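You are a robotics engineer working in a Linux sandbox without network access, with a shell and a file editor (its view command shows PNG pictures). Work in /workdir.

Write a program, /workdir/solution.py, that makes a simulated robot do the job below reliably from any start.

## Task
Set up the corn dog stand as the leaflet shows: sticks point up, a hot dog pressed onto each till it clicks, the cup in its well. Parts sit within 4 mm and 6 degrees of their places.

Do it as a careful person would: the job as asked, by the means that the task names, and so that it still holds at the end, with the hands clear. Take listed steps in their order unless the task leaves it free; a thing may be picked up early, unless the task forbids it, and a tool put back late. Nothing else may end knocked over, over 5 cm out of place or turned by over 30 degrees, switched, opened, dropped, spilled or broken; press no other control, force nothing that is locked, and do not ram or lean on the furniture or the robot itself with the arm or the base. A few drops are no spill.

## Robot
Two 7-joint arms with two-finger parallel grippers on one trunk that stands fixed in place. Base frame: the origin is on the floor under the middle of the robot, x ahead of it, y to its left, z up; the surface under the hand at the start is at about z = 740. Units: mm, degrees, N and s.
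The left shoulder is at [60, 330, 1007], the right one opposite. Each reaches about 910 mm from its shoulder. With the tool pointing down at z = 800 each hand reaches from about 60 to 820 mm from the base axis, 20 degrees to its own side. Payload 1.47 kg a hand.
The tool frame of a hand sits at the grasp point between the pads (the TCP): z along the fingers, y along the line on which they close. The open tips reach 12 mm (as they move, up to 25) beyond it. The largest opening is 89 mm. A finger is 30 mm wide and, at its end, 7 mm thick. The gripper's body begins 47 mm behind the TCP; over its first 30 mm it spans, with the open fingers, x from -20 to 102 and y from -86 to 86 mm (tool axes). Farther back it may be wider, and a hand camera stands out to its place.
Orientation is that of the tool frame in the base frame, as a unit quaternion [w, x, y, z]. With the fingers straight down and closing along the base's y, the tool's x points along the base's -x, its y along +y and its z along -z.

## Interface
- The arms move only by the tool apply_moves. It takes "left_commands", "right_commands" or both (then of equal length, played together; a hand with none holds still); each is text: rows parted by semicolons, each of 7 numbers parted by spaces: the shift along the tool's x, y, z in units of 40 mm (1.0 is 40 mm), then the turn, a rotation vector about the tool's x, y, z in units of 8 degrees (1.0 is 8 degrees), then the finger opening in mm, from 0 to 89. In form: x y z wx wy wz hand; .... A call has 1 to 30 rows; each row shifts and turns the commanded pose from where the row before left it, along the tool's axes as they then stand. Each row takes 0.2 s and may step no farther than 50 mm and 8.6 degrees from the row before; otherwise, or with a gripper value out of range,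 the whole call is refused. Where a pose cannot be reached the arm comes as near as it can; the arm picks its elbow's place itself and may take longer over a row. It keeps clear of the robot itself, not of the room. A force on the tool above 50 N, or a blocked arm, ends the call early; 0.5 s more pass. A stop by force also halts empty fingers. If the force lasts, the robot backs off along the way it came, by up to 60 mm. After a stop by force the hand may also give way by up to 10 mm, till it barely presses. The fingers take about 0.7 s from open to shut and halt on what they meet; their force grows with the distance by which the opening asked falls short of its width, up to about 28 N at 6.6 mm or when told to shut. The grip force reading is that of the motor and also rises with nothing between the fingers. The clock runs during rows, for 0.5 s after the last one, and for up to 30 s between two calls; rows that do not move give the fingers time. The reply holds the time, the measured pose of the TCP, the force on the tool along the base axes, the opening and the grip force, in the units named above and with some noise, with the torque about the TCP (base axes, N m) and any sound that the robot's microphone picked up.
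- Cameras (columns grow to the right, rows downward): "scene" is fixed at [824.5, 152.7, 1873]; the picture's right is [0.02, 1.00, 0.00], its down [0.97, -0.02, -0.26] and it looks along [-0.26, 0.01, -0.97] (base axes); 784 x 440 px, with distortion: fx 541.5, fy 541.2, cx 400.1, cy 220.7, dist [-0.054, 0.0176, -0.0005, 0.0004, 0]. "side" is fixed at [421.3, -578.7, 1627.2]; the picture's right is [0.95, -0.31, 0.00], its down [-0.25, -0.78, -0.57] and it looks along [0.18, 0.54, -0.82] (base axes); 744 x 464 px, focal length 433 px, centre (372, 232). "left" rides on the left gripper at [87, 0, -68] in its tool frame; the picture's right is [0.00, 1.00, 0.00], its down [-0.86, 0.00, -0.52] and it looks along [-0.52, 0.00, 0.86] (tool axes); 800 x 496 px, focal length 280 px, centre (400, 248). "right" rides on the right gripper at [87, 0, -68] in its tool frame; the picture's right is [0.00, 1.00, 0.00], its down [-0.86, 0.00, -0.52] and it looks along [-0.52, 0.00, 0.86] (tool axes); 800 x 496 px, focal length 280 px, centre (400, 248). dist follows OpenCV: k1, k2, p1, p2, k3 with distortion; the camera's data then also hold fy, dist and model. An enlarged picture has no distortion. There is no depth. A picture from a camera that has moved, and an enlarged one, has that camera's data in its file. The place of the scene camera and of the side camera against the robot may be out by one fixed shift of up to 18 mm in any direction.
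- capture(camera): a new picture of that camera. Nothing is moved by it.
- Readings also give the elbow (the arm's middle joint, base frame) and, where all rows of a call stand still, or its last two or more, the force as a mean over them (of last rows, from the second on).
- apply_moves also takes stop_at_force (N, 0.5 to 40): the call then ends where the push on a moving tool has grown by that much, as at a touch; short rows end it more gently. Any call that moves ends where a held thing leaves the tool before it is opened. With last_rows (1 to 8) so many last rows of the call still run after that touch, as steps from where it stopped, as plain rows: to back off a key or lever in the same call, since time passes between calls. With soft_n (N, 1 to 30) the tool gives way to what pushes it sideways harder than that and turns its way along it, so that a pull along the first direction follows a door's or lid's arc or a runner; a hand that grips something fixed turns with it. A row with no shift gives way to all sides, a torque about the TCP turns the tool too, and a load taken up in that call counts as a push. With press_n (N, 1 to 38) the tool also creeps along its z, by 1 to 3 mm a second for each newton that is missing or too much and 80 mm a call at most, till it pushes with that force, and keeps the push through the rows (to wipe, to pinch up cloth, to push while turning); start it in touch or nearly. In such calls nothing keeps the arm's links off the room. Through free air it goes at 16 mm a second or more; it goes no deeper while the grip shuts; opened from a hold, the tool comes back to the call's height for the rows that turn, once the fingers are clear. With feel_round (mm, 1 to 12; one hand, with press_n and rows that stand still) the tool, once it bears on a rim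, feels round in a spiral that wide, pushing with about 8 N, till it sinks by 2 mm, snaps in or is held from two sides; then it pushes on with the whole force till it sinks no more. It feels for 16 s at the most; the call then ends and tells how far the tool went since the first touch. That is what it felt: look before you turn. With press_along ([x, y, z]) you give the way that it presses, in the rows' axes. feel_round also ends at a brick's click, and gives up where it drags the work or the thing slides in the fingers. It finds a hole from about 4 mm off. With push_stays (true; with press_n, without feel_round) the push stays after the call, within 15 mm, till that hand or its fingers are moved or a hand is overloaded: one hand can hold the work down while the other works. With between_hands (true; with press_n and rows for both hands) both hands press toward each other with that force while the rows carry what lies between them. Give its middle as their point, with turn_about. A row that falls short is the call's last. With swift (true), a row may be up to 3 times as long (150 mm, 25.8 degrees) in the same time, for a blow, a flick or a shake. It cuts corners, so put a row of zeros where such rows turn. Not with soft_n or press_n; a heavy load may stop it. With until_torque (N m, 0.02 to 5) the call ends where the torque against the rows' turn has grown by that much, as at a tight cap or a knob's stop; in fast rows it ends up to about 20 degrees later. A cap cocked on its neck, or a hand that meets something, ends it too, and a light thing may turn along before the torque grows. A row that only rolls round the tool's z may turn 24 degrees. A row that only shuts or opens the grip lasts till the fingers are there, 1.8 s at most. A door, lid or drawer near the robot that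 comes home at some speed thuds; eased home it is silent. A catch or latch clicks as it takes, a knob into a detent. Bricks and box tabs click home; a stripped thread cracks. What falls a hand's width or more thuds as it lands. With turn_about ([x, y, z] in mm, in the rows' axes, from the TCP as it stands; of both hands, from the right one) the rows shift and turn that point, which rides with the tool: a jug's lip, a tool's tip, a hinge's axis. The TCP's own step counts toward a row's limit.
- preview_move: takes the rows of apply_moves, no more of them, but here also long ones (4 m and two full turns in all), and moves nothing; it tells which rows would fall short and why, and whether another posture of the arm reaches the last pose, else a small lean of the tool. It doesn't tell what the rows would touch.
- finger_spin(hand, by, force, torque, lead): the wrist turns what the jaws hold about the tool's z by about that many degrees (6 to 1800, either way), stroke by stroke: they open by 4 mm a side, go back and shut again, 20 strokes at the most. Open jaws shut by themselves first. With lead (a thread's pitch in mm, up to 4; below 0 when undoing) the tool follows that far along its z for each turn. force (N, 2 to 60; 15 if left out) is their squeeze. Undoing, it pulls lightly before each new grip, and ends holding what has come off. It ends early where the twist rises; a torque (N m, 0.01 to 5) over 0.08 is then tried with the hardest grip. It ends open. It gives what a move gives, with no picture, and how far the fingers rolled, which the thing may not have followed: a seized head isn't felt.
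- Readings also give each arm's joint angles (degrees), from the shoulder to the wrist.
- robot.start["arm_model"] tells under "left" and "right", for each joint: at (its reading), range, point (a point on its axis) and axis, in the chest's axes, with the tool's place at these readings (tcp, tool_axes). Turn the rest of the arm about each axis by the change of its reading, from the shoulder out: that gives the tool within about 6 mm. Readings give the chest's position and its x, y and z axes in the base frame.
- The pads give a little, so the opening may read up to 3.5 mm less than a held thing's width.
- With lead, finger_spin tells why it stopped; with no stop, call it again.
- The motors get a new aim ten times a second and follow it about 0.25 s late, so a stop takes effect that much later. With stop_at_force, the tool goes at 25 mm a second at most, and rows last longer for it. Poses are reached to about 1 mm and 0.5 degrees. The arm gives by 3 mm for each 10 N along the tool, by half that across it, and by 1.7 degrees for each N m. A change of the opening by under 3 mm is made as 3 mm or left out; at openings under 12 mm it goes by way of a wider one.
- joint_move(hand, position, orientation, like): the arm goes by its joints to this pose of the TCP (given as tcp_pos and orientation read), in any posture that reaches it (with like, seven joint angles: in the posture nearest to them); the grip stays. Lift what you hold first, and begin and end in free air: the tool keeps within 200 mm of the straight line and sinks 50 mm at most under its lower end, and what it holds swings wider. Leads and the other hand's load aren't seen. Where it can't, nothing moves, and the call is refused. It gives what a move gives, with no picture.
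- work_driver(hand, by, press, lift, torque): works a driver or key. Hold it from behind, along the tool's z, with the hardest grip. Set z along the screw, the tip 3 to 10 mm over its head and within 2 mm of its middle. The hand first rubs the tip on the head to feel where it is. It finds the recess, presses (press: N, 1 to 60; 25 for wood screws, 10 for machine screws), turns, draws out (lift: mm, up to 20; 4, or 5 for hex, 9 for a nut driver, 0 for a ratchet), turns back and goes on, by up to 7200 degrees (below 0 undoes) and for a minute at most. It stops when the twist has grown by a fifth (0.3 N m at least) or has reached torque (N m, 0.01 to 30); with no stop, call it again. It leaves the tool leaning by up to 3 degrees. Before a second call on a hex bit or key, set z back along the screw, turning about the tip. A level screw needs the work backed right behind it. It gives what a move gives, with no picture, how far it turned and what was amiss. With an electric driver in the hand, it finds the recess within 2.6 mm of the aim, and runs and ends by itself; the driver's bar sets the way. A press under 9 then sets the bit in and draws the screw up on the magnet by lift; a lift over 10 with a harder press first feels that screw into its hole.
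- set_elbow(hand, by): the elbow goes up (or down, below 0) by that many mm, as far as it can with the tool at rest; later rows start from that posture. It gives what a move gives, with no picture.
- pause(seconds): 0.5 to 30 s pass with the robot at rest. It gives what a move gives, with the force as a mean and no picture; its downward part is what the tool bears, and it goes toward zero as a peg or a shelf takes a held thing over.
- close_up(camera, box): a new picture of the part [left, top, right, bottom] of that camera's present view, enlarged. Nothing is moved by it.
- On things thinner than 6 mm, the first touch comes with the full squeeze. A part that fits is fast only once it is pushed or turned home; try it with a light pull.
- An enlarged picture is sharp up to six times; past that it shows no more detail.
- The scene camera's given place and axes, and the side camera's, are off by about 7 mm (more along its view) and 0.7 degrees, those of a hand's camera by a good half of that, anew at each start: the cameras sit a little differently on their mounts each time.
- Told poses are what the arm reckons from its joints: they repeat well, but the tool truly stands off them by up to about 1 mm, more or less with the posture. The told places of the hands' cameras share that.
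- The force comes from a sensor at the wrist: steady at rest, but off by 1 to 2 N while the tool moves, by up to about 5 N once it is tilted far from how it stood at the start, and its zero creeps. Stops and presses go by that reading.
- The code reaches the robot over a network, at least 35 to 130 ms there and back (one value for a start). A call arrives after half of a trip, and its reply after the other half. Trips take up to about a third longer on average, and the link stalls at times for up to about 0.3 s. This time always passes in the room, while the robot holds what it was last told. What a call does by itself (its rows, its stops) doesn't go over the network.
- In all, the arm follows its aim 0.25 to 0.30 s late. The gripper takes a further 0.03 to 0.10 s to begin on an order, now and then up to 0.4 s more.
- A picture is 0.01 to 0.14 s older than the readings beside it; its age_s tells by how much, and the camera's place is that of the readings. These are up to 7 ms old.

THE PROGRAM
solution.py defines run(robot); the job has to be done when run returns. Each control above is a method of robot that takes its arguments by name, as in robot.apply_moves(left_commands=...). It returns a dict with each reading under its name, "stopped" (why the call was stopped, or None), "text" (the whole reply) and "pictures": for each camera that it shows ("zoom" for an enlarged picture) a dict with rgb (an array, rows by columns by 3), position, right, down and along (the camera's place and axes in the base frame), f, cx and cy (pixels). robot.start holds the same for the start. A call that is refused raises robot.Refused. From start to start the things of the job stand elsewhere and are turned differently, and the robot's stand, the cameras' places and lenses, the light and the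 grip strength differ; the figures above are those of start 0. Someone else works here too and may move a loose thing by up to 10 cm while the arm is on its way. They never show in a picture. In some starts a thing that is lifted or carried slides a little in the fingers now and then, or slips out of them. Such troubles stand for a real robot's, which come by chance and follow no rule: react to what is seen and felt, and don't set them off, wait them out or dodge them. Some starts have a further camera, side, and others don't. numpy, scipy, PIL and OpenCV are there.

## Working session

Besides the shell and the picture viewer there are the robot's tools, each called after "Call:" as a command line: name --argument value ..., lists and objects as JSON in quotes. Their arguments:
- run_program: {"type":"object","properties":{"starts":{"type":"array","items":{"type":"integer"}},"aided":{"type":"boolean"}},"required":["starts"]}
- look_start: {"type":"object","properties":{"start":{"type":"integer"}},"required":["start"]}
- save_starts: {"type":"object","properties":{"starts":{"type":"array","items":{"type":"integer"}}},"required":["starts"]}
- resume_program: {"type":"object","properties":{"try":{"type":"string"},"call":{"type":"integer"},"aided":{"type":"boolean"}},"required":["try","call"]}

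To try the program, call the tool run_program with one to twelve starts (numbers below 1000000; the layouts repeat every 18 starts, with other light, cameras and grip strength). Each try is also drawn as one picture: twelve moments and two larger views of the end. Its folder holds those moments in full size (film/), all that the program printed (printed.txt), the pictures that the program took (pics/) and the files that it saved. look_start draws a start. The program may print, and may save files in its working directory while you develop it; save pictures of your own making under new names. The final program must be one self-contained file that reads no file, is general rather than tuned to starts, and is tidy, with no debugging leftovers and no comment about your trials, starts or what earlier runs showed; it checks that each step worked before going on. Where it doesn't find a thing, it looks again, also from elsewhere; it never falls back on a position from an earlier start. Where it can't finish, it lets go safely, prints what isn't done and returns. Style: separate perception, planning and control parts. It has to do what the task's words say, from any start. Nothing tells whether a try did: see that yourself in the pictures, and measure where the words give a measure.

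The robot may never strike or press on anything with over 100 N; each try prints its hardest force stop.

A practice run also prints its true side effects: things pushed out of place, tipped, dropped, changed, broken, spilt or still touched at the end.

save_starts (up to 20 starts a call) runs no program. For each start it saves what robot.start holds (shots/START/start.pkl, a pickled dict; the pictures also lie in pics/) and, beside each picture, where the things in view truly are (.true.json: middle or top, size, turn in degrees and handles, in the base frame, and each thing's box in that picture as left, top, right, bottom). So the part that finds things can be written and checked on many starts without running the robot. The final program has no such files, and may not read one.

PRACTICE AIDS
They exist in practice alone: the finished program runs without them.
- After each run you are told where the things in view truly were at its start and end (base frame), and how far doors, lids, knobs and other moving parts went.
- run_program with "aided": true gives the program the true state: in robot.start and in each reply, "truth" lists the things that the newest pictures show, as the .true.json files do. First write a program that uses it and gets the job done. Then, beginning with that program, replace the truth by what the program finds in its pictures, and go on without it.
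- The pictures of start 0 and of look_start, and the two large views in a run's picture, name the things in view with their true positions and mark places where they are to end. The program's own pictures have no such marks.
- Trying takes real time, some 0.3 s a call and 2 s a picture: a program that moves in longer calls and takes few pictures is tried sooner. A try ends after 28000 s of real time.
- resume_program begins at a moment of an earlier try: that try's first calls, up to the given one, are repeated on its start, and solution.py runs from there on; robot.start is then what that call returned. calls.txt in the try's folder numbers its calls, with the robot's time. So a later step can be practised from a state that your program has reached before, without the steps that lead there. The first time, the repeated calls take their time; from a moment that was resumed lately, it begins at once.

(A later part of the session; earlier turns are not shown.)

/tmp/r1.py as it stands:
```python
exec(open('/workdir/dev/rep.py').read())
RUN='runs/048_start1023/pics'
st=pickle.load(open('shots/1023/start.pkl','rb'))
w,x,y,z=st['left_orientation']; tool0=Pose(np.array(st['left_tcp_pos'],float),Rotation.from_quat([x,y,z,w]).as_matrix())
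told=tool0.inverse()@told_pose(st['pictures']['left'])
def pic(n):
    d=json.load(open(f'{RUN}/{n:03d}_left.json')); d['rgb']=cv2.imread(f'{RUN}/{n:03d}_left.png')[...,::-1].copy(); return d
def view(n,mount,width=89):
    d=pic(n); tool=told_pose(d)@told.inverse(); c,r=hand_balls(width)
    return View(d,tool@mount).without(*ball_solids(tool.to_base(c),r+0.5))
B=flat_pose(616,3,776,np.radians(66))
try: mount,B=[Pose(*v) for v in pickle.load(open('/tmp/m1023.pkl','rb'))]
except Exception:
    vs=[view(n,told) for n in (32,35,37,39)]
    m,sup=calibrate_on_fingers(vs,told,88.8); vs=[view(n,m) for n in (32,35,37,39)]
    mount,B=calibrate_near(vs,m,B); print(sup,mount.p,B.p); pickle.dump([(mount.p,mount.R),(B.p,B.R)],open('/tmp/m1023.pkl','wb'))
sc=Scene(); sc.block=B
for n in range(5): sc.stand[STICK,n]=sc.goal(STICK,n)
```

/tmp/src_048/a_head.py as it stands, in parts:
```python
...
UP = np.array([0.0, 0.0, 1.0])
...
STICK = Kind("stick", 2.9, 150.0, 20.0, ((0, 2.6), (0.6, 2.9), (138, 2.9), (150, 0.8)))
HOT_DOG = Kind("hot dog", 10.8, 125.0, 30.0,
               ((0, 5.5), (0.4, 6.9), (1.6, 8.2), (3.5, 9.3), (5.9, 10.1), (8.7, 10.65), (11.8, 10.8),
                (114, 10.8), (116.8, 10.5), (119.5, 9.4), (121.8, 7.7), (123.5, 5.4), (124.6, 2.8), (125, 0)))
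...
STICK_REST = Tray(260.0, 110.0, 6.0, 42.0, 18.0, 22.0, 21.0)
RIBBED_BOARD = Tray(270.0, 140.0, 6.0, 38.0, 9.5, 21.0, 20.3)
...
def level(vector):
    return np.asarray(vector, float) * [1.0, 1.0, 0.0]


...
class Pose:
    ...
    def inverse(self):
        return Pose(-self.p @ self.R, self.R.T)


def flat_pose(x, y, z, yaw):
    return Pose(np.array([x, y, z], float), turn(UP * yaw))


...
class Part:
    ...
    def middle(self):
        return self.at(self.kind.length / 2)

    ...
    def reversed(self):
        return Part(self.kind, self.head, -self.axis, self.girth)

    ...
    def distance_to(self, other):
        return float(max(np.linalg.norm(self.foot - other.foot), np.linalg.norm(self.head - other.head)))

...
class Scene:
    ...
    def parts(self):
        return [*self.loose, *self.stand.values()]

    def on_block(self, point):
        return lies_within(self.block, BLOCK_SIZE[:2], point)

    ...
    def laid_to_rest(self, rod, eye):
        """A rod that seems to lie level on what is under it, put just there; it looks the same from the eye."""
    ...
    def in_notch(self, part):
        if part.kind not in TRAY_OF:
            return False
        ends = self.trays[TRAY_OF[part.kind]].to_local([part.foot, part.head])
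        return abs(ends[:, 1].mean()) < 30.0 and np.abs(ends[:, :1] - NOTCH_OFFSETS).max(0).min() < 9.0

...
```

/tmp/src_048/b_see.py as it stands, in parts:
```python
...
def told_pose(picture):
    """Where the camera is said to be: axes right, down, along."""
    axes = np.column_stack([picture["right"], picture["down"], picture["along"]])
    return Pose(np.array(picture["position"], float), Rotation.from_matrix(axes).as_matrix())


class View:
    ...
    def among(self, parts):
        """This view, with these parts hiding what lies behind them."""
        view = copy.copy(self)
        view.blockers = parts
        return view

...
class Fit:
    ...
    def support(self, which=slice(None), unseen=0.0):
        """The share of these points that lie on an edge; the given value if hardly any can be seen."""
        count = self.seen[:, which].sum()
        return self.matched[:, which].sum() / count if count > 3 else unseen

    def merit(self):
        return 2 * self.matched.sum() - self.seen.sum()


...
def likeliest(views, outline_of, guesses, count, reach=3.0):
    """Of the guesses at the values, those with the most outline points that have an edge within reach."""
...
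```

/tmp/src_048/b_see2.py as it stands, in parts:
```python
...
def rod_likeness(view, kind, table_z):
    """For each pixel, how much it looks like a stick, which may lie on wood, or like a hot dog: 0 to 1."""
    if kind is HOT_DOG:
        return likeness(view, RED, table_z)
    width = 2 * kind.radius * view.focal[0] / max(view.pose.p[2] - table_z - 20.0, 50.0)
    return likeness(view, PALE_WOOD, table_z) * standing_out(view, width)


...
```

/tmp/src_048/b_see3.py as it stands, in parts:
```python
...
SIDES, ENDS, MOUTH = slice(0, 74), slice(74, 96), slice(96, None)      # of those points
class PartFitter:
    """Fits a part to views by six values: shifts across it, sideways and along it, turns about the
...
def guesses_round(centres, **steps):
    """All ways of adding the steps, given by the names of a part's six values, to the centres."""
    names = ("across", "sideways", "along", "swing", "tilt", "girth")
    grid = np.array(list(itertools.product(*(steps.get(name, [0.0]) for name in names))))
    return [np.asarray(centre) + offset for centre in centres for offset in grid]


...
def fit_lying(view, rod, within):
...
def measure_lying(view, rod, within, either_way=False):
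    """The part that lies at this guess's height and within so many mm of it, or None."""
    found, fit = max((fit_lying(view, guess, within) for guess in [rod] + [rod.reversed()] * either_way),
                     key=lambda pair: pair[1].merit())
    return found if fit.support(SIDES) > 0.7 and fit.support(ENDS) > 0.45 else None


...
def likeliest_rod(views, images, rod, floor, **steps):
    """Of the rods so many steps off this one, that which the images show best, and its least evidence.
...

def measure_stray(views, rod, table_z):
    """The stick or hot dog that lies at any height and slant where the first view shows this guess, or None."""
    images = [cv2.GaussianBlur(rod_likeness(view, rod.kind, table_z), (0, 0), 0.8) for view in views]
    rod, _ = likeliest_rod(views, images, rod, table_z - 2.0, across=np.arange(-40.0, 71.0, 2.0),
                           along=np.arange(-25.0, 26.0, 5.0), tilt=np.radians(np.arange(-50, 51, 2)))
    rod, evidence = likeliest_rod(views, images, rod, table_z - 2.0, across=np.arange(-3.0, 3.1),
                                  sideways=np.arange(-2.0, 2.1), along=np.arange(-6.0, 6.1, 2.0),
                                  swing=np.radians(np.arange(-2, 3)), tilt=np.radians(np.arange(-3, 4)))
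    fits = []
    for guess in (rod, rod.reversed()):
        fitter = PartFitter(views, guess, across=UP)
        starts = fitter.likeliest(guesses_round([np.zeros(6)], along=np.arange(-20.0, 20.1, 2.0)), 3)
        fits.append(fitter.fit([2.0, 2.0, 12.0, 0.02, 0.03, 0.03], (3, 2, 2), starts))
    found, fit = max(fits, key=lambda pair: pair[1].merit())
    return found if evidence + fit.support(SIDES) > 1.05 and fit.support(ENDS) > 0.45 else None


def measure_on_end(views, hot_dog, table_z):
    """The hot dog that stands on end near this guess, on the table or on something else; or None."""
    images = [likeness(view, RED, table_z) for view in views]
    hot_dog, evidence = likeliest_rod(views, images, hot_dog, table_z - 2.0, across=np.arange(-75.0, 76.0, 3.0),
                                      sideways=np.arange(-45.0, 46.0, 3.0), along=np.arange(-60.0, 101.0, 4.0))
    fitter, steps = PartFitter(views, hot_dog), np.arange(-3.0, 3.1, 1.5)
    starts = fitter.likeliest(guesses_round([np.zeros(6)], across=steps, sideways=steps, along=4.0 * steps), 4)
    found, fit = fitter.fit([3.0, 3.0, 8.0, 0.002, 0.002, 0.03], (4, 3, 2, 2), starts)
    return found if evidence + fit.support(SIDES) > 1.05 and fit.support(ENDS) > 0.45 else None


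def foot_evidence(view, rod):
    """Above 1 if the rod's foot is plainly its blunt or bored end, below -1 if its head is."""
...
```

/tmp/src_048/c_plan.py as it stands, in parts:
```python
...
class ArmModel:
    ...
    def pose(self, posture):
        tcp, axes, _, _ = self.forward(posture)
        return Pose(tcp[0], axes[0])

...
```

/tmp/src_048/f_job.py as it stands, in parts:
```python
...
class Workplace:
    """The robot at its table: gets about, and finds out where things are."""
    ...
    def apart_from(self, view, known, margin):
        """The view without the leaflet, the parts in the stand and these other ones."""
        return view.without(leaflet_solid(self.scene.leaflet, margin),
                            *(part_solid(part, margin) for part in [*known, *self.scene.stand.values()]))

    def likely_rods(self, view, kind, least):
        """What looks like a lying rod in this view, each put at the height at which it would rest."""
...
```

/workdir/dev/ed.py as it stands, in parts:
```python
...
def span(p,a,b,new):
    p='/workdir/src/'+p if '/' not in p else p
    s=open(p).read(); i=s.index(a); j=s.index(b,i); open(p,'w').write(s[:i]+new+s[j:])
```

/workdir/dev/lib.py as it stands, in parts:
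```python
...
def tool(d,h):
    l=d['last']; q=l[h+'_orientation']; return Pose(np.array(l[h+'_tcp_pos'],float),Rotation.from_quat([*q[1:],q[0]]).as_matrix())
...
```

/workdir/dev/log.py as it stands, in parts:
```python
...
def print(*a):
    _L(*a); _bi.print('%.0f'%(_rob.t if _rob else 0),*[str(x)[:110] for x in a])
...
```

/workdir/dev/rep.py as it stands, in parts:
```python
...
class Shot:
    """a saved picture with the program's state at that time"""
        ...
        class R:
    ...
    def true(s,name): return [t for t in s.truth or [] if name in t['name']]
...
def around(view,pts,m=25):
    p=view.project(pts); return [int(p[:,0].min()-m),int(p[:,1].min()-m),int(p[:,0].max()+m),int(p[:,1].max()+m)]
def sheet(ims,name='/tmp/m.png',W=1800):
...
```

```bash
cd /workdir; cat > /tmp/r3.py <<'E'
exec(open('/tmp/r1.py').read())
ims=[]
for n in (169,172,174,440,443,446):
    v=view(n,mount); print(n,v.pose.p,v.pose.R[:,2]*57)
    L=rod_likeness(v,STICK,740)
    box=around(v,np.array([[640,170,779],[640,-60,779],[600,50,779],[680,50,779]]),40); box=[max(box[0],0),max(box[1],0),box[2],box[3]]
    a=v.rgb[box[1]:box[3],box[0]:box[2]].astype(np.uint8); b=np.repeat((L.clip(0,1)*255).astype(np.uint8)[box[1]:box[3],box[0]:box[2],None],3,2)
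    ims+= [cv2.resize(x,None,fx=1.5,fy=1.5,interpolation=cv2.INTER_CUBIC) for x in (a,b)]
sheet(ims,W=2000)
for n in (178,193,452):
    d=pic(n); tool=told_pose(d)@told.inverse(); print(n,tool.p,tool.R[:,2]*57)
E
OMP_NUM_THREADS=1 python /tmp/r3.py
```

```text
169 [ 634.6  117.4 1020.5] [ -6.3   5.3 -56.4]
172 [529.6 194.6 945.9] [ 33.3 -28.1 -36.7]
174 [603.8  53.8 990.2] [  3.5  21.  -52.9]
440 [ 670.2  -31.4 1044.4] [ -4.2   7.  -56.4]
443 [486.1 -60.6 919.8] [ 33.5  28.2 -36.5]
446 [616.7  54.9 971.9] [  1.3  -7.3 -56.5]
178 [639.6 122.  912.8] [ -1.4 -22.5 -52.3]
193 [640.2 125.4 912.7] [ -0.9 -22.3 -52.4]
452 [655.2  67.  899.7] [ -7.3 -32.7 -46.1]
```

View /tmp/m.png

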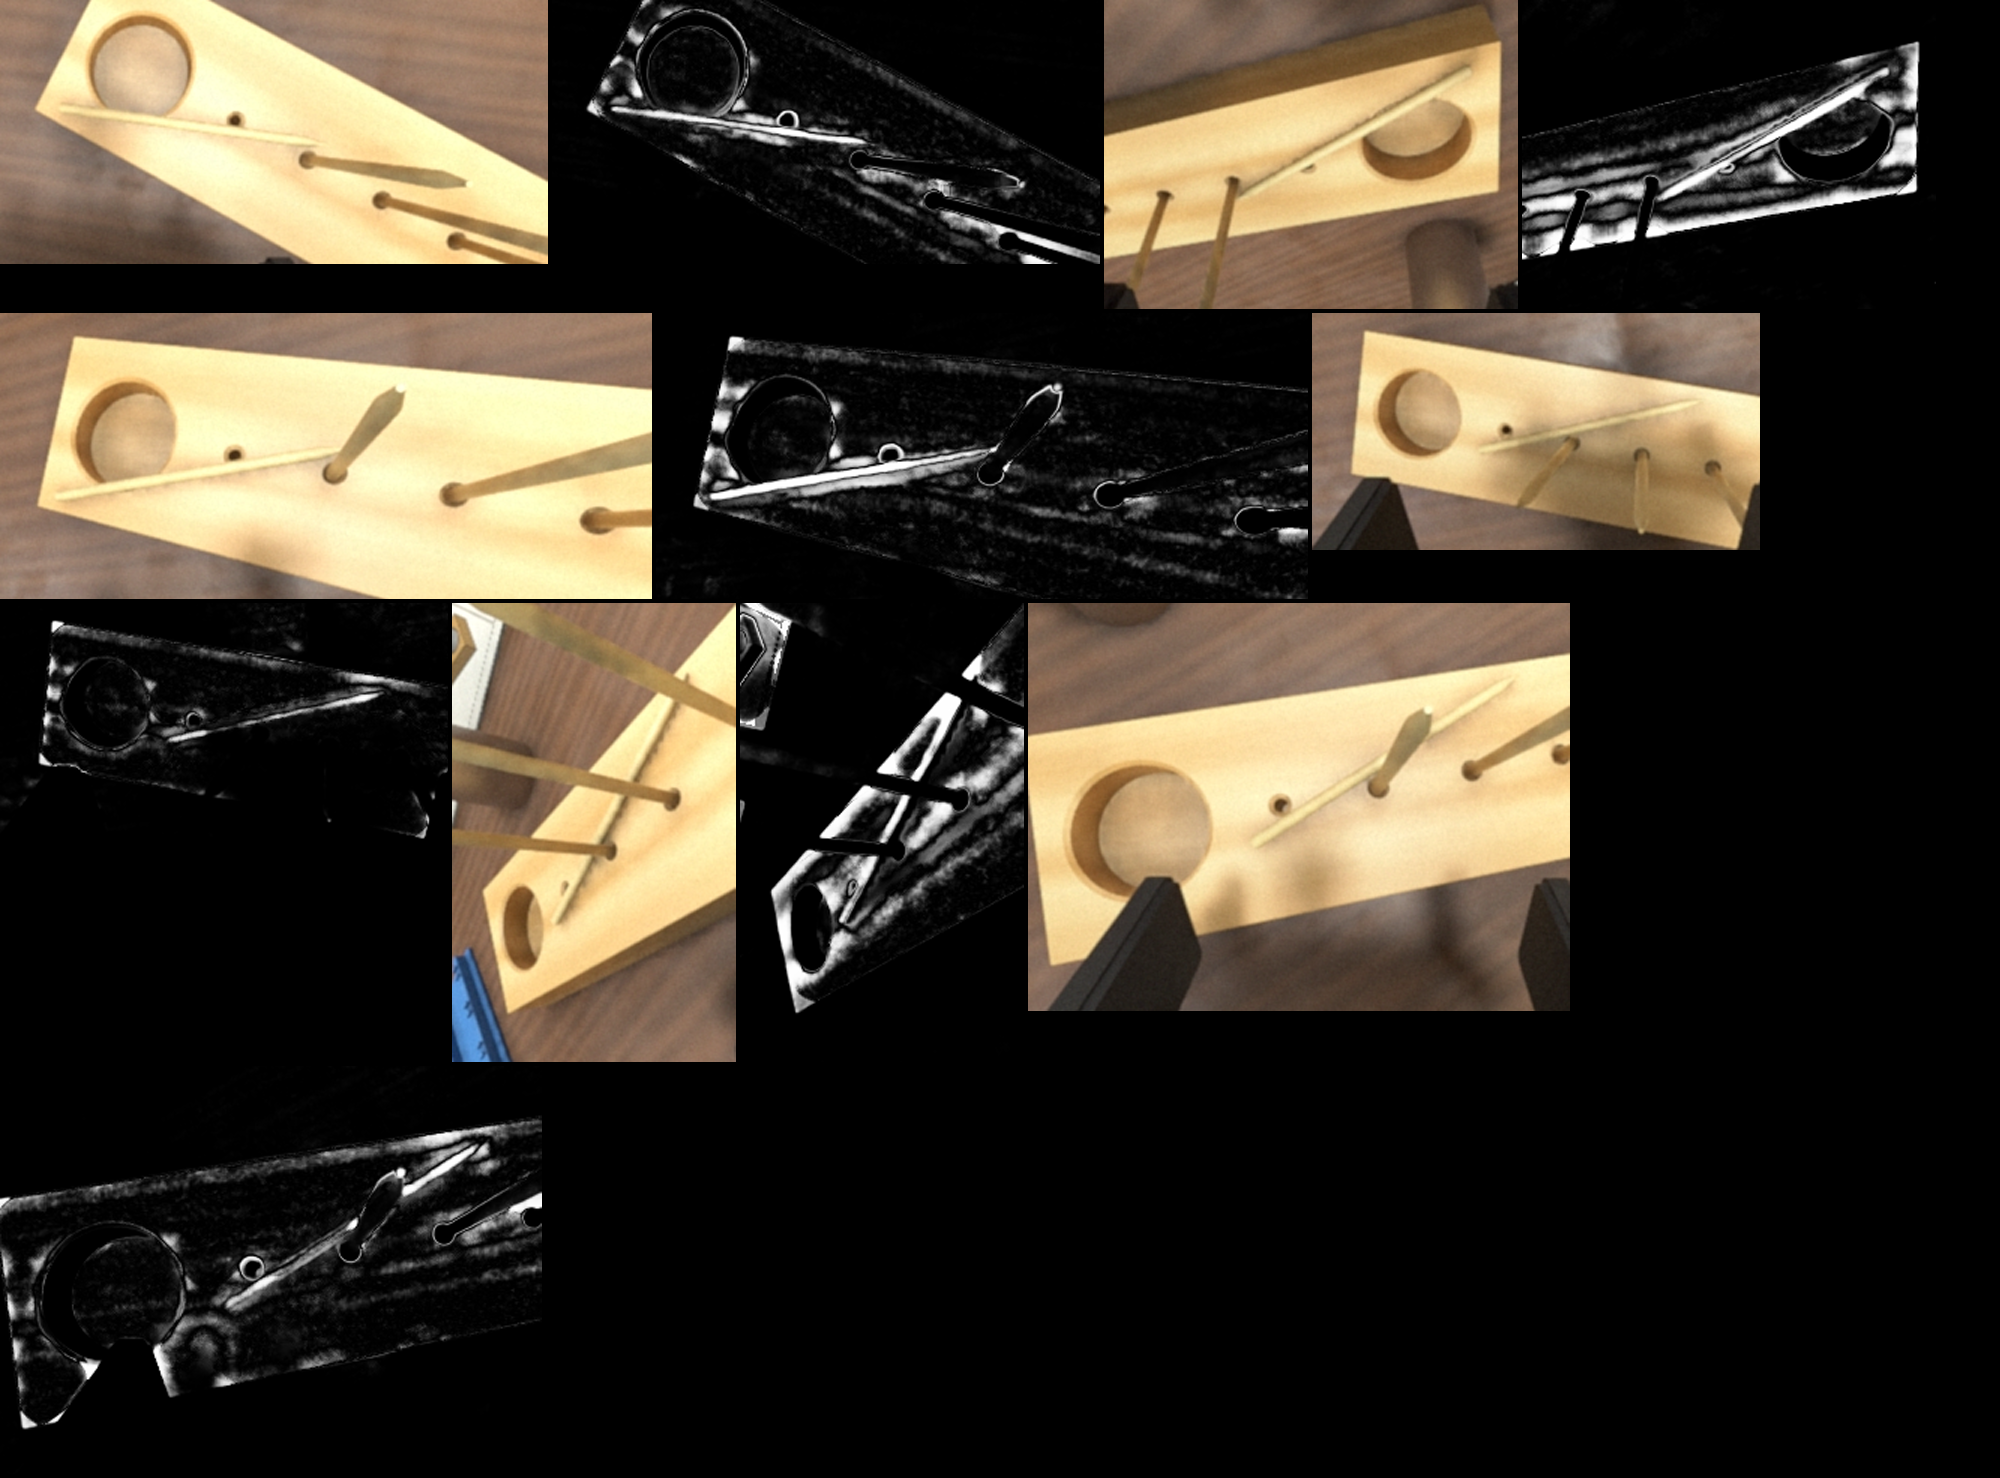

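```bash
cd /workdir; ls runs/*/*_stray_rod.pkl | wc -l; ls runs/*/*_measure_all_round.pkl | cut -d/ -f2 | uniq -c | tr '\n' ' '; cat > /tmp/r4.py <<'E'
exec(open('/tmp/r1.py').read())
cases=[]
# the pictures of 1023
sc.trays={STICK_REST:flat_pose(657,326,740,np.radians(175)),RIBBED_BOARD:flat_pose(680,-357,740,np.radians(30))}; sc.leaflet=flat_pose(900,70,740,0)
def wp(scene):
    w=Workplace.__new__(Workplace); w.scene=scene; return w
for top,side,z in ((169,172,1),(186,188,1),(215,217,1),(233,235,1),(233,237,1),(240,245,1),(240,247,1),(251,253,1),(261,263,1),(278,281,1),(440,443,2),(409,412,2)):
    w=wp(sc); t=view(top,mount); near=[r for r in w.likely_rods(t,STICK,0.25) if sc.on_block(r.middle)]
    if near: cases.append((f'1023 {top} {side}',[w.apart_from(v,[],2.0) for v in (t,view(side,mount))],near[0],sc,[np.array([641.,97,779]) if z==1 else np.array([637.,16,779])]))
    else: print('none',top)
for f in sorted(glob.glob('runs/*/*_stray_rod.pkl')):
    run=f.split('/')[1]; n=int(f.split('/')[2][:3])
    for k in (1,2):
        g=glob.glob(f'runs/{run}/{n+k:03d}_measure_all_round.pkl')
        if not g: break
        try: a,b=Shot(run,f),Shot(run,g[0])
        except Exception as e: print(run,e); break
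        if not a.truth: continue
        w=wp(a.scene)
        # which kind and where: the rods near the picture's middle
        aim=a.view.pose.p+a.view.pose.R[:,2]*240
        for kind in (STICK,HOT_DOG):
            near=[r for r in w.likely_rods(a.view,kind,0.25) if np.linalg.norm(level(r.middle-aim))<70 and not a.scene.in_notch(r)]
            T=[np.array(t.get('middle') or t.get('top'),float) for t in (a.true('stick' if kind is STICK else 'hot dog')+b.true('stick' if kind is STICK else 'hot dog')) if 'rest' not in t['name']]
            if near: cases.append((f'{run} {n} {n+k}',[w.apart_from(v,[],2.0) for v in (a.view,b.view)],near[0],a.scene,T))
print(len(cases))
E
cat > /tmp/r5.py <<'E'
exec(open('/tmp/r4.py').read())
def refine(views,images,rod,table_z):
    rod, evidence = likeliest_rod(views, images, rod, table_z - 2.0, across=np.arange(-3.0, 3.1),
                                  sideways=np.arange(-2.0, 2.1), along=np.arange(-6.0, 6.1, 2.0),
                                  swing=np.radians(np.arange(-2, 3)), tilt=np.radians(np.arange(-3, 4)))
    fits = []
    for guess in (rod, rod.reversed()):
        fitter = PartFitter(views, guess, across=UP)
        starts = fitter.likeliest(guesses_round([np.zeros(6)], along=np.arange(-20.0, 20.1, 2.0)), 3)
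        fits.append(fitter.fit([2.0, 2.0, 12.0, 0.02, 0.03, 0.03], (3, 2, 2), starts))
    found, fit = max(fits, key=lambda pair: pair[1].merit())
    return found,fit,evidence
for name,views,rod,scene,T in cases:
    tz=scene.table_z
    images = [cv2.GaussianBlur(rod_likeness(view, rod.kind, tz), (0, 0), 0.8) for view in views]
    free,_=likeliest_rod(views, images, rod, tz - 2.0, across=np.arange(-40.0, 71.0, 2.0),along=np.arange(-25.0, 26.0, 5.0), tilt=np.radians(np.arange(-50, 51, 2)))
    lev,_=likeliest_rod(views, images, rod, tz - 2.0, along=np.arange(-25.0, 26.0, 5.0))
    s=f'{name:24s} {rod.kind.name[:3]}'
    for r in (free,lev):
        f,fit,ev=refine(views,images,r,tz); err=min([np.linalg.norm(f.middle-t) for t in T]+[99])
        s+=' | z%3.0f t%3.0f err%3.0f ev%5.2f S%.2f(%.2f) E%.2f %s'%(f.middle[2],abs(f.axis[2])*57,err,ev,fit.support(SIDES),min(fit.matched[:,SIDES].sum(1)/np.maximum(fit.seen[:,SIDES].sum(1),1)),fit.support(ENDS),'OK' if ev+fit.support(SIDES)>1.05 and fit.support(ENDS)>.45 else '--')
    print(s,flush=True)
E
OMP_NUM_THREADS=1 timeout 500 python /tmp/r5.py
```

```text
353
      1 028_start10       2 028_start13      30 028_start15      26 028_start7       3 028_start8      60 029_start120      14 029_start121       3 029_start122       4 029_start123       5 029_start124       5 029_start125       3 030_start0       5 030_start11       4 030_start13       3 030_start2       5 030_start4       1 030_start9 38
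1023 169 172             sti | z830 t 17 err 53 ev 0.45 S0.81(0.77) E0.45 OK | z781 t  2 err 12 ev 0.42 S0.81(0.80) E0.75 OK
1023 186 188             sti | z830 t 15 err 54 ev 0.41 S0.78(0.77) E0.43 -- | z778 t  0 err  2 ev 0.41 S0.78(0.74) E0.73 OK
1023 215 217             sti | z831 t 16 err 54 ev 0.41 S0.79(0.78) E0.57 OK | z780 t  1 err 14 ev 0.39 S0.74(0.70) E0.61 OK
1023 233 235             sti | z831 t 16 err 54 ev 0.39 S0.74(0.73) E0.64 OK | z780 t  0 err 14 ev 0.40 S0.82(0.80) E0.61 OK
1023 233 237             sti | z781 t  1 err  2 ev 0.41 S0.71(0.57) E0.64 OK | z781 t  1 err  2 ev 0.41 S0.70(0.57) E0.66 OK
1023 240 245             sti | z802 t 13 err 51 ev 0.19 S0.50(0.49) E0.48 -- | z782 t  1 err 20 ev 0.25 S0.66(0.61) E0.56 --
1023 240 247             sti | z807 t 13 err 56 ev 0.17 S0.59(0.45) E0.43 -- | z783 t  2 err  5 ev 0.26 S0.65(0.63) E0.57 --
1023 251 253             sti | z781 t  1 err  3 ev 0.46 S0.89(0.89) E0.91 OK | z781 t  0 err  2 ev 0.41 S0.94(0.93) E0.91 OK
1023 261 263             sti | z831 t 16 err 55 ev 0.42 S0.73(0.70) E0.55 OK | z781 t  0 err 13 ev 0.42 S0.70(0.64) E0.84 OK
1023 278 281             sti | z815 t 13 err 39 ev 0.24 S0.69(0.64) E0.50 -- | z780 t  1 err  1 ev 0.29 S0.73(0.65) E0.67 --
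1023 440 443             sti | z805 t 19 err 27 ev 0.26 S0.81(0.78) E0.61 OK | z780 t  1 err  1 ev 0.24 S0.75(0.65) E0.66 --
1023 409 412             sti | z804 t 19 err 25 ev 0.27 S0.82(0.74) E0.49 OK | z780 t  1 err  1 ev 0.23 S0.83(0.65) E0.59 OK
030_start0 35 36         sti | z762 t  0 errnan ev 0.87 S0.97(0.93) E1.00 OK | z762 t  0 errnan ev 0.87 S0.97(0.93) E1.00 OK
030_start0 41 42         sti | z761 t  0 errnan ev 0.89 S0.99(0.99) E1.00 OK | z761 t  0 errnan ev 0.89 S0.99(0.99) E1.00 OK
030_start0 60 61         hot | z762 t 12 errnan ev 0.97 S1.00(1.00) E1.00 OK | z763 t  6 errnan ev 0.85 S0.74(0.55) E0.61 OK
030_start11 27 28        sti | z763 t  0 errnan ev 0.82 S1.00(1.00) E0.91 OK | z763 t  0 errnan ev 0.82 S1.00(1.00) E0.91 OK
030_start11 45 46        sti | z762 t  0 errnan ev 0.86 S1.00(1.00) E1.00 OK | z762 t  0 errnan ev 0.86 S1.00(1.00) E1.00 OK
030_start11 67 68        hot | z752 t  0 errnan ev 0.99 S0.99(0.97) E0.98 OK | z752 t  0 errnan ev 0.99 S0.99(0.97) E0.98 OK
030_start11 79 80        sti | z774 t  4 errnan ev 0.15 S0.67(0.58) E0.32 -- | z764 t  3 errnan ev 0.13 S0.66(0.54) E0.36 --
030_start11 79 80        hot | z770 t  4 errnan ev 0.98 S1.00(1.00) E1.00 OK | z769 t  4 errnan ev 0.75 S1.00(1.00) E1.00 OK
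030_start11 88 89        sti | z801 t  6 errnan ev 0.18 S0.57(0.45) E0.36 -- | z763 t  0 errnan ev 0.11 S0.68(0.61) E0.50 --
030_start11 88 89        hot | z770 t  4 errnan ev 0.98 S1.00(1.00) E1.00 OK | z765 t  3 errnan ev 0.53 S0.80(0.61) E0.89 OK
030_start13 23 24        sti | z761 t  0 errnan ev 0.74 S0.93(0.85) E0.93 OK | z762 t  0 errnan ev 0.73 S0.94(0.88) E0.93 OK
030_start13 34 35        sti | z762 t  0 errnan ev 0.73 S0.94(0.88) E0.98 OK | z762 t  0 errnan ev 0.73 S0.94(0.88) E0.98 OK
030_start13 62 63        hot | z759 t  8 errnan ev 0.94 S0.97(0.95) E1.00 OK | z757 t  6 errnan ev 0.85 S0.97(0.95) E0.95 OK
030_start13 109 110      hot | z758 t  9 errnan ev 0.97 S0.93(0.89) E1.00 OK | z759 t  5 errnan ev 0.79 S0.72(0.55) E0.52 OK
030_start2 31 32         sti | z761 t  0 errnan ev 0.80 S1.00(1.00) E1.00 OK | z761 t  0 errnan ev 0.80 S1.00(1.00) E1.00 OK
030_start2 37 38         sti | z762 t  0 errnan ev 0.83 S1.00(1.00) E1.00 OK | z762 t  0 errnan ev 0.83 S1.00(1.00) E1.00 OK
030_start2 98 99         sti | z744 t  1 errnan ev 0.22 S0.68(0.66) E0.59 -- | z764 t  3 errnan ev 0.13 S0.66(0.61) E0.39 --
030_start2 98 99         hot | z768 t  4 errnan ev 0.99 S0.98(0.96) E1.00 OK | z767 t  4 errnan ev 0.86 S0.99(0.99) E0.93 OK
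030_start4 26 27         sti | z762 t  2 errnan ev 0.80 S0.94(0.88) E0.95 OK | z762 t  2 errnan ev 0.80 S0.95(0.91) E0.93 OK
030_start4 36 37         sti | z764 t  3 errnan ev 0.31 S0.93(0.86) E0.84 OK | z764 t  3 errnan ev 0.29 S0.93(0.86) E0.86 OK
030_start4 69 70         hot | z761 t  0 errnan ev 0.93 S0.96(0.95) E1.00 OK | z761 t  0 errnan ev 0.93 S0.96(0.95) E1.00 OK
030_start4 83 84         sti | z774 t  6 errnan ev 0.30 S0.59(0.58) E0.39 -- | z767 t  2 errnan ev 0.20 S0.57(0.51) E0.45 --
030_start4 83 84         hot | z768 t  6 errnan ev 0.96 S0.99(0.97) E1.00 OK | z766 t  5 errnan ev 0.80 S0.85(0.73) E0.82 OK
030_start4 92 93         sti | z774 t  9 errnan ev 0.20 S0.55(0.55) E0.48 -- | z767 t  4 errnan ev 0.18 S0.54(0.47) E0.36 --
030_start4 92 93         hot | z768 t  9 errnan ev 0.98 S0.99(0.99) E0.98 OK | z764 t  4 errnan ev 0.81 S0.80(0.59) E0.75 OK
030_start9 25 26         sti | z761 t  0 errnan ev 0.87 S0.99(0.97) E1.00 OK | z761 t  0 errnan ev 0.87 S0.99(0.97) E1.00 OK
```

```bash
cd /workdir; python - <<'E'
exec(open('dev/ed.py').read())
span('src/b_see3.py','def measure_stray(views, rod, table_z):','def measure_on_end(','''def fit_stray(views, images, rod, floor, **steps):
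    """The rod that the views show so many steps off this guess, its evidence by colour, and its fit."""
    rod, _ = likeliest_rod(views, images, rod, floor, along=np.arange(-25.0, 26.0, 5.0), **steps)
    rod, evidence = likeliest_rod(views, images, rod, floor, across=np.arange(-3.0, 3.1),
                                  sideways=np.arange(-2.0, 2.1), along=np.arange(-6.0, 6.1, 2.0),
                                  swing=np.radians(np.arange(-2, 3)), tilt=np.radians(np.arange(-3, 4)))
    fits = []
    for guess in (rod, rod.reversed()):
        fitter = PartFitter(views, guess, across=UP)
        starts = fitter.likeliest(guesses_round([np.zeros(6)], along=np.arange(-20.0, 20.1, 2.0)), 3)
        fits.append(fitter.fit([2.0, 2.0, 12.0, 0.02, 0.03, 0.03], (3, 2, 2), starts))
    found, fit = max(fits, key=lambda pair: pair[1].merit())
    return found, evidence, fit


def measure_stray(views, rod, table_z):
    """The stick or hot dog that lies at any height and slant where the first view shows this guess, or None.

    The guess lies level on what is under it; that counts for more than another pose that looks as good.
    """
    def worth(found, evidence, fit):
        is_at_rest = abs(found.middle[2] - rod.middle[2]) < 5.0 and abs(found.axis[2]) < 0.06
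        return evidence + fit.support(SIDES) + 0.5 * fit.support(ENDS) + 0.2 * is_at_rest

    images = [cv2.GaussianBlur(rod_likeness(view, rod.kind, table_z), (0, 0), 0.8) for view in views]
    anyhow = {"across": np.arange(-40.0, 71.0, 2.0), "tilt": np.radians(np.arange(-50, 51, 2))}
    found, evidence, fit = max((fit_stray(views, images, rod, table_z - 2.0, **steps) for steps in ({}, anyhow)),
                               key=lambda result: worth(*result))
    return found if evidence + fit.support(SIDES) > 1.05 and fit.support(ENDS) > 0.45 else None


''')
E
grep -n "def measure_on_end" -B4 src/b_see3.py; cat > /tmp/r6.py <<'E'
exec(open('/tmp/r4.py').read())
def desc(fit): return '%d/%d %d %d/%d'%(fit.matched[0][:74].sum(),fit.seen[0][:74].sum(),fit.matched[0][74:85].sum(),fit.matched[0][85:].sum(),fit.seen[0][74:].sum())
ims=[]
for name,views,rod,scene,T in cases[:12]:
    p=measure_stray(views,rod,740)
    if not p: print(name,None); continue
    p=scene.laid_to_rest(p,views[0].pose.p); late=T[0][1]<50
    top=view(int(name.split()[1]),mount); side=view(int(name.split()[2]),mount); others=scene.parts()
    p=p if p.axis[1]<0 else p.reversed()     # truly so
    print(name,p.middle,'foot evidence',[round(foot_evidence(v.among(others),p),1) for v in (top,side,view(446 if late else 174,mount))],end=' ')
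    q=measure_lying(top,p,12.0) or p; print('->',q.middle,end=' ')
    for h in ((452,) if late else (178,193)):
        f,fit=fit_lying(view(h,mount,19.5),q,5.0); print('|',f.middle,desc(fit),'%.1f'%f.distance_to(q),end=' ')
    print()
E
OMP_NUM_THREADS=1 timeout 500 python /tmp/r6.py
```

```text
233-                               key=lambda result: worth(*result))
234-    return found if evidence + fit.support(SIDES) > 1.05 and fit.support(ENDS) > 0.45 else None
235-
236-
237:def measure_on_end(views, hot_dog, table_z):
38
1023 169 172 [641.4 109.6 778.9] foot evidence [np.float64(0.7), np.float64(1.0), np.float64(0.5)] -> [641.3 109.8 778.5] | [643.7 112.5 778.4] 49/74 2 9/22 3.6 | [643.  109.6 778.3] 58/74 5 6/22 2.2 
1023 186 188 [642.7  96.7 778.9] foot evidence [np.float64(0.3), np.float64(0.4), np.float64(-1.3)] -> [642.7  96.  779. ] | [641.2  97.2 778.8] 47/74 7 4/22 2.9 | [641.3  97.  778.8] 44/74 11 11/22 2.4 
1023 215 217 [643.5 110.4 778.9] foot evidence [np.float64(-1.2), np.float64(-1.2), np.float64(-2.2)] -> [643.5 110.4 778.9] | [643.5 111.3 778.9] 51/74 2 9/22 0.9 | [643.  110.  778.7] 57/74 6 8/22 1.2 
1023 233 235 [643.4 110.5 778.9] foot evidence [np.float64(0.5), np.float64(-0.8), np.float64(-0.3)] -> [643.6 111.1 778.9] | [643.7 112.6 778.8] 48/74 1 9/22 1.5 | [643.  109.5 778.7] 58/74 6 8/22 1.9 
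1023 233 237 [642.6  97.  778.9] foot evidence [np.float64(1.7), np.float64(0.5), np.float64(-1.6)] -> [640.9  96.1 778.8] | [641.   97.1 778.7] 48/74 7 4/22 1.1 | [642.3  97.  778.6] 68/74 11 1/22 3.6 
1023 240 245 None
1023 240 247 None
1023 251 253 [640.5  96.2 778.9] foot evidence [np.float64(-2.6), np.float64(1.7), np.float64(-0.7)] -> [640.5  96.2 778.9] | [640.9  96.9 778.8] 49/74 8 1/22 0.8 | [641.3  97.  778.8] 43/74 11 11/22 1.5 
1023 261 263 [643.4 109.7 778.9] foot evidence [np.float64(-1.8), np.float64(4.2), np.float64(-0.6)] -> [642.  110.1 778.7] | [641.8 111.5 778.7] 55/74 2 5/22 3.4 | [642.9 109.1 778.7] 57/74 10 2/22 2.0 
1023 278 281 None
1023 440 443 None
1023 409 412 [637.3  16.8 778.9] foot evidence [np.float64(1.5), np.float64(0.3), np.float64(0.4)] -> [637.4  16.6 779. ] | [637.3  15.7 778.7] 70/74 7 11/22 1.0 
```

```bash
cd /workdir; cat dev/drop.py; cat dev/liftdrop.py; cat dev/brief.sh; sed -n 60,230p src/d_plan2.py | grep -n "def " ; grep -n "def transfer" -A75 src/d_plan2.py
```

```text
# ---- development: let go of carried parts on purpose, to practise the recovery ----
_DROP={STICK:0.3,HOT_DOG:0.3,CUP:0.0}; _MOST=4
_drops=[]; _rng=[]
_travel=Workplace.travel
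def _tr(self,hand,posture,pose=None):
    if not _rng: _rng.append(np.random.default_rng(int(_rob.start['pictures']['scene']['rgb'].sum())%100000))
    r=_rng[0]
    if hand in self.loads and _sys._getframe(2).f_code.co_name=='bring_near' and self.has_load(hand) and self.arms.pose(hand).p[2]<pose.p[2]+300 and np.linalg.norm(self.arms.pose(hand).p-pose.p)>130:
        kind=self.loads[hand].kind
        if r.random()<_DROP[kind] and _drops.count(kind)<_MOST/2:
            path=self.planner.path(hand,posture,self.arms.width(hand),self.loads[hand])
            if path:
                _drops.append(kind); Q=[self.arms.posture(hand)]+path; u=r.random()*len(path)*0.98; i=int(u); q=Q[i]+(u-i)*(Q[i+1]-Q[i]); m=self.arms.models[hand]
                for s in path[:i]+[q]: self.arms.swing(hand,s)
                d=m.pose(Q[i+1]).p-m.pose(q).p; d=d*min(1,60/max(np.linalg.norm(d),1))/3@self.arms.pose(hand).R/40
                w=2*kind.radius+14
                rows=';'.join('%.3f %.3f %.3f 0 0 0 %.0f'%(*(d*k),o) for k,o in ((1,0),(1,w),(1,w),(0,w),(0,w),(0,0),(0,0),(0,0),(0,0),(0,0)))
                _L('!! DROP',kind.name,self.held(hand).middle); self.arms.note(_rob.apply_moves(**{hand+'_commands':rows}))
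    return _travel(self,hand,posture,pose)
Workplace.travel=_tr


# ---- development: let go of parts just after the lift, to practise the recovery ----
_lrng=[]; _ldrops=[]; _LMOST={STICK:2,HOT_DOG:3,CUP:0}
_take2=Job.take
def _tk2(self,hand,part,stroke):
    _take2(self,hand,part,stroke)
    if not _lrng: _lrng.append(np.random.default_rng(1+int(_rob.start['pictures']['scene']['rgb'].sum())%100000))
    r=_lrng[0]; kind=part.kind
    if _ldrops.count(kind)<_LMOST[kind] and r.random()<0.4:
        _ldrops.append(kind); tool=self.arms.pose(hand)
        to=Pose(tool.p+np.array([*r.normal(0,12,2),r.uniform(5,30)]),turn(r.normal(0,0.15,3))@tool.R)
        self.arms.move(hand,to,stop_at=4.0)
        w=2*kind.radius+14
        rows=';'.join('0 0 0 0 0 0 %.0f'%o for o in (w,w,w,w,0,0,0,0,0))
        _L('!! DROP',kind.name,self.held(hand).middle); self.arms.note(_rob.apply_moves(**{hand+'_commands':rows})); self.held(hand)
Job.take=_tk2
#!/bin/sh
# the notable lines of a run
grep -n "Setback\|SHOVE\|DROP\|CRASH\|None\|False\|measure_in_hand\|measure_stray\|Not fin\|set up\|thud\|fingers<let_go.*put_aside\|Error\|ODDSTOP\|^stand\|press_home" runs/$1*/log.txt | cut -c1-190 | sed 's/runs\///; s/\/log.txt//; s/  */ /g'
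4:def cramped(room):
19:    def __init__(self, scene, models, posture_of):
25:    def shun(self, hand, posture):
29:    def _body_clearance(self, hand, postures, obstacles, opening=40.0, load=None):
47:        def gaps(a, a_radii, b, b_radii):
56:    def best_stroke(self, hand, options, obstacles, near=None, limit=24):
90:    def viewpoints(self, hand, mount, target, distance, cost_of):
109:    def transfer(self, hand, part, goal):
121:    def grasps(self, part, anyhow):
135:    def set_down(self, hand, load, goal, without=(), near=None):
151:    def into_well(self, hand, load, goal, without, near):
159:    def top_press(self, hand, part):
168:    def transfer(self, hand, part, goal):
169-        """The stroke that takes the part so that it can be set down, with the cost of both; None if none."""
170-        best = None
171-        for rank, options in enumerate(self.grasps(part, anyhow=goal is None)):
172-            if best and best.cost < 0.25 * rank + 1.0:
173-                break
174-            take = self.best_stroke(hand, options, Obstacles(self.scene))
175-            if down := take and self.set_down(hand, take.load, goal, [part], take.posture):
176-                take.cost += 0.25 * rank + down.cost
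177-                best = take if not best or take.cost < best.cost else best
178-        return best
179-
180-    def grasps(self, part, anyhow):
181-        """Batches of ways to take the part, the best first; anyhow, it may be held at any place and lean."""
182-        kind = part.kind
183-        if part.stands:
184-            return (self.upright_options(part, lean) for lean in np.radians(LEANS[kind]))
185-        usual = np.array(GRIP_DISTANCES[kind])
186-        anywhere = kind.length * (0.5 + np.array([0.0, 0.13, -0.13, 0.26, -0.26, 0.39, -0.39]))
187-        ways = [(part, lean, usual) for lean in LEANS[kind] if kind is CUP or not anyhow]
188-        if kind is CUP:
189-            ways.append((part.reversed(), 0, kind.length - usual))
190-        if anyhow:
191-            ways += [(faced, lean, anywhere) for lean in (30, 0, 55) for faced in (part, part.reversed())]
192-        return (self.take_options(part, faced, np.radians(lean), distances) for faced, lean, distances in ways)
193-
194-    def set_down(self, hand, load, goal, without=(), near=None):
195-        """A stroke [near, above, down, away] that brings the held part to its goal.
196-
197-        With no goal it brings it to a free place from which it is easily taken again.
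198-        """
199-        obstacles = Obstacles(self.scene, without)
200-        if goal and load.kind is CUP:
201-            return self.into_well(hand, load, goal, without, near)
202-        if goal:
203-            options = self.seat_options(load, goal, obstacles)
204-        elif load.kind is CUP:
205-            options = self.spot_options(load, obstacles)
206-        else:
207-            options = self.notch_options(load, obstacles)
208-        return self.best_stroke(hand, options, obstacles, near)
209-
210-    def into_well(self, hand, load, goal, without, near):
211-        """The stroke that sets the cup in; at need it brushes a hot dog that leans into its way."""
212-        for give, extra in ((1.5, 0.0), (7.5, self.BRUSHING)):
213-            obstacles = Obstacles(self.scene, without, give)
214-            if stroke := self.best_stroke(hand, self.seat_options(load, goal, obstacles), obstacles, near):
215-                return replace(stroke, cost=stroke.cost + extra)
216-        return None
217-
218-    def top_press(self, hand, part):
219-        """A stroke [near, above, touch] by which the shut fingertips' lower edge comes down on a part's head."""
220-        obstacles, options = Obstacles(self.scene, without=[part]), []
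221-        for lean, direction in itertools.product(np.radians([75, 60, 45]), self._directions()):
222-            axes = grasp_pose(part, direction, lean, 0.0, 0.0).R
223-            touch = Pose(part.head - axes @ [13.0, 0.0, finger_reach(0.0)], axes)
224-            above = touch.shifted(20.0 * UP)
225-            near = above.shifted(-110.0 * np.cos(lean) * direction)
226-            room = obstacles.hand_clearance([near, above, touch.shifted(-6.0 * UP)], 0.0).min()
227-            if room > 1.5:
228-                options.append((np.cos(lean) + cramped(room), [near, above, touch], None))
229-        return self.best_stroke(hand, options, obstacles)
230-
231-    def nudge(self, hand, hot_dog, goal, overshoot):
232-        """A stroke [near, behind, over] that tips a leaning hot dog's top so far past its goal.
233-
234-        The round top is led in the gap between the two fingers' edges. Where the neighbours leave
235-        no room to push against its lean, the stroke only makes it lean across the row.
236-        """
237-        obstacles, options, across = Obstacles(self.scene, without=[hot_dog]), [], self.scene.block.R[:, 1]
238-        top, upright = (part.at(HOT_DOG.length - HOT_DOG.radius) for part in (hot_dog, goal))
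239-        back, reach = unit(level(upright - top)), np.sqrt(HOT_DOG.radius ** 2 - (self.FORK / 2) ** 2)
240-        ways = [(3.0 * skew ** 2, turn(UP * skew) @ back, overshoot * back) for skew in np.radians(range(-24, 25, 8))]
241-        ways += [(5.0 - way @ back, way, 7.0 * way) for way in (across, -across) if way @ back > -0.3]
242-        for (cost, way, beyond), side, tilt in itertools.product(ways, (1, -1), np.radians([0, 15, -15, 30, -30])):
243-            axes, edges = (axes_from(np.sin(angle) * way - np.cos(angle) * UP, side * way)
```

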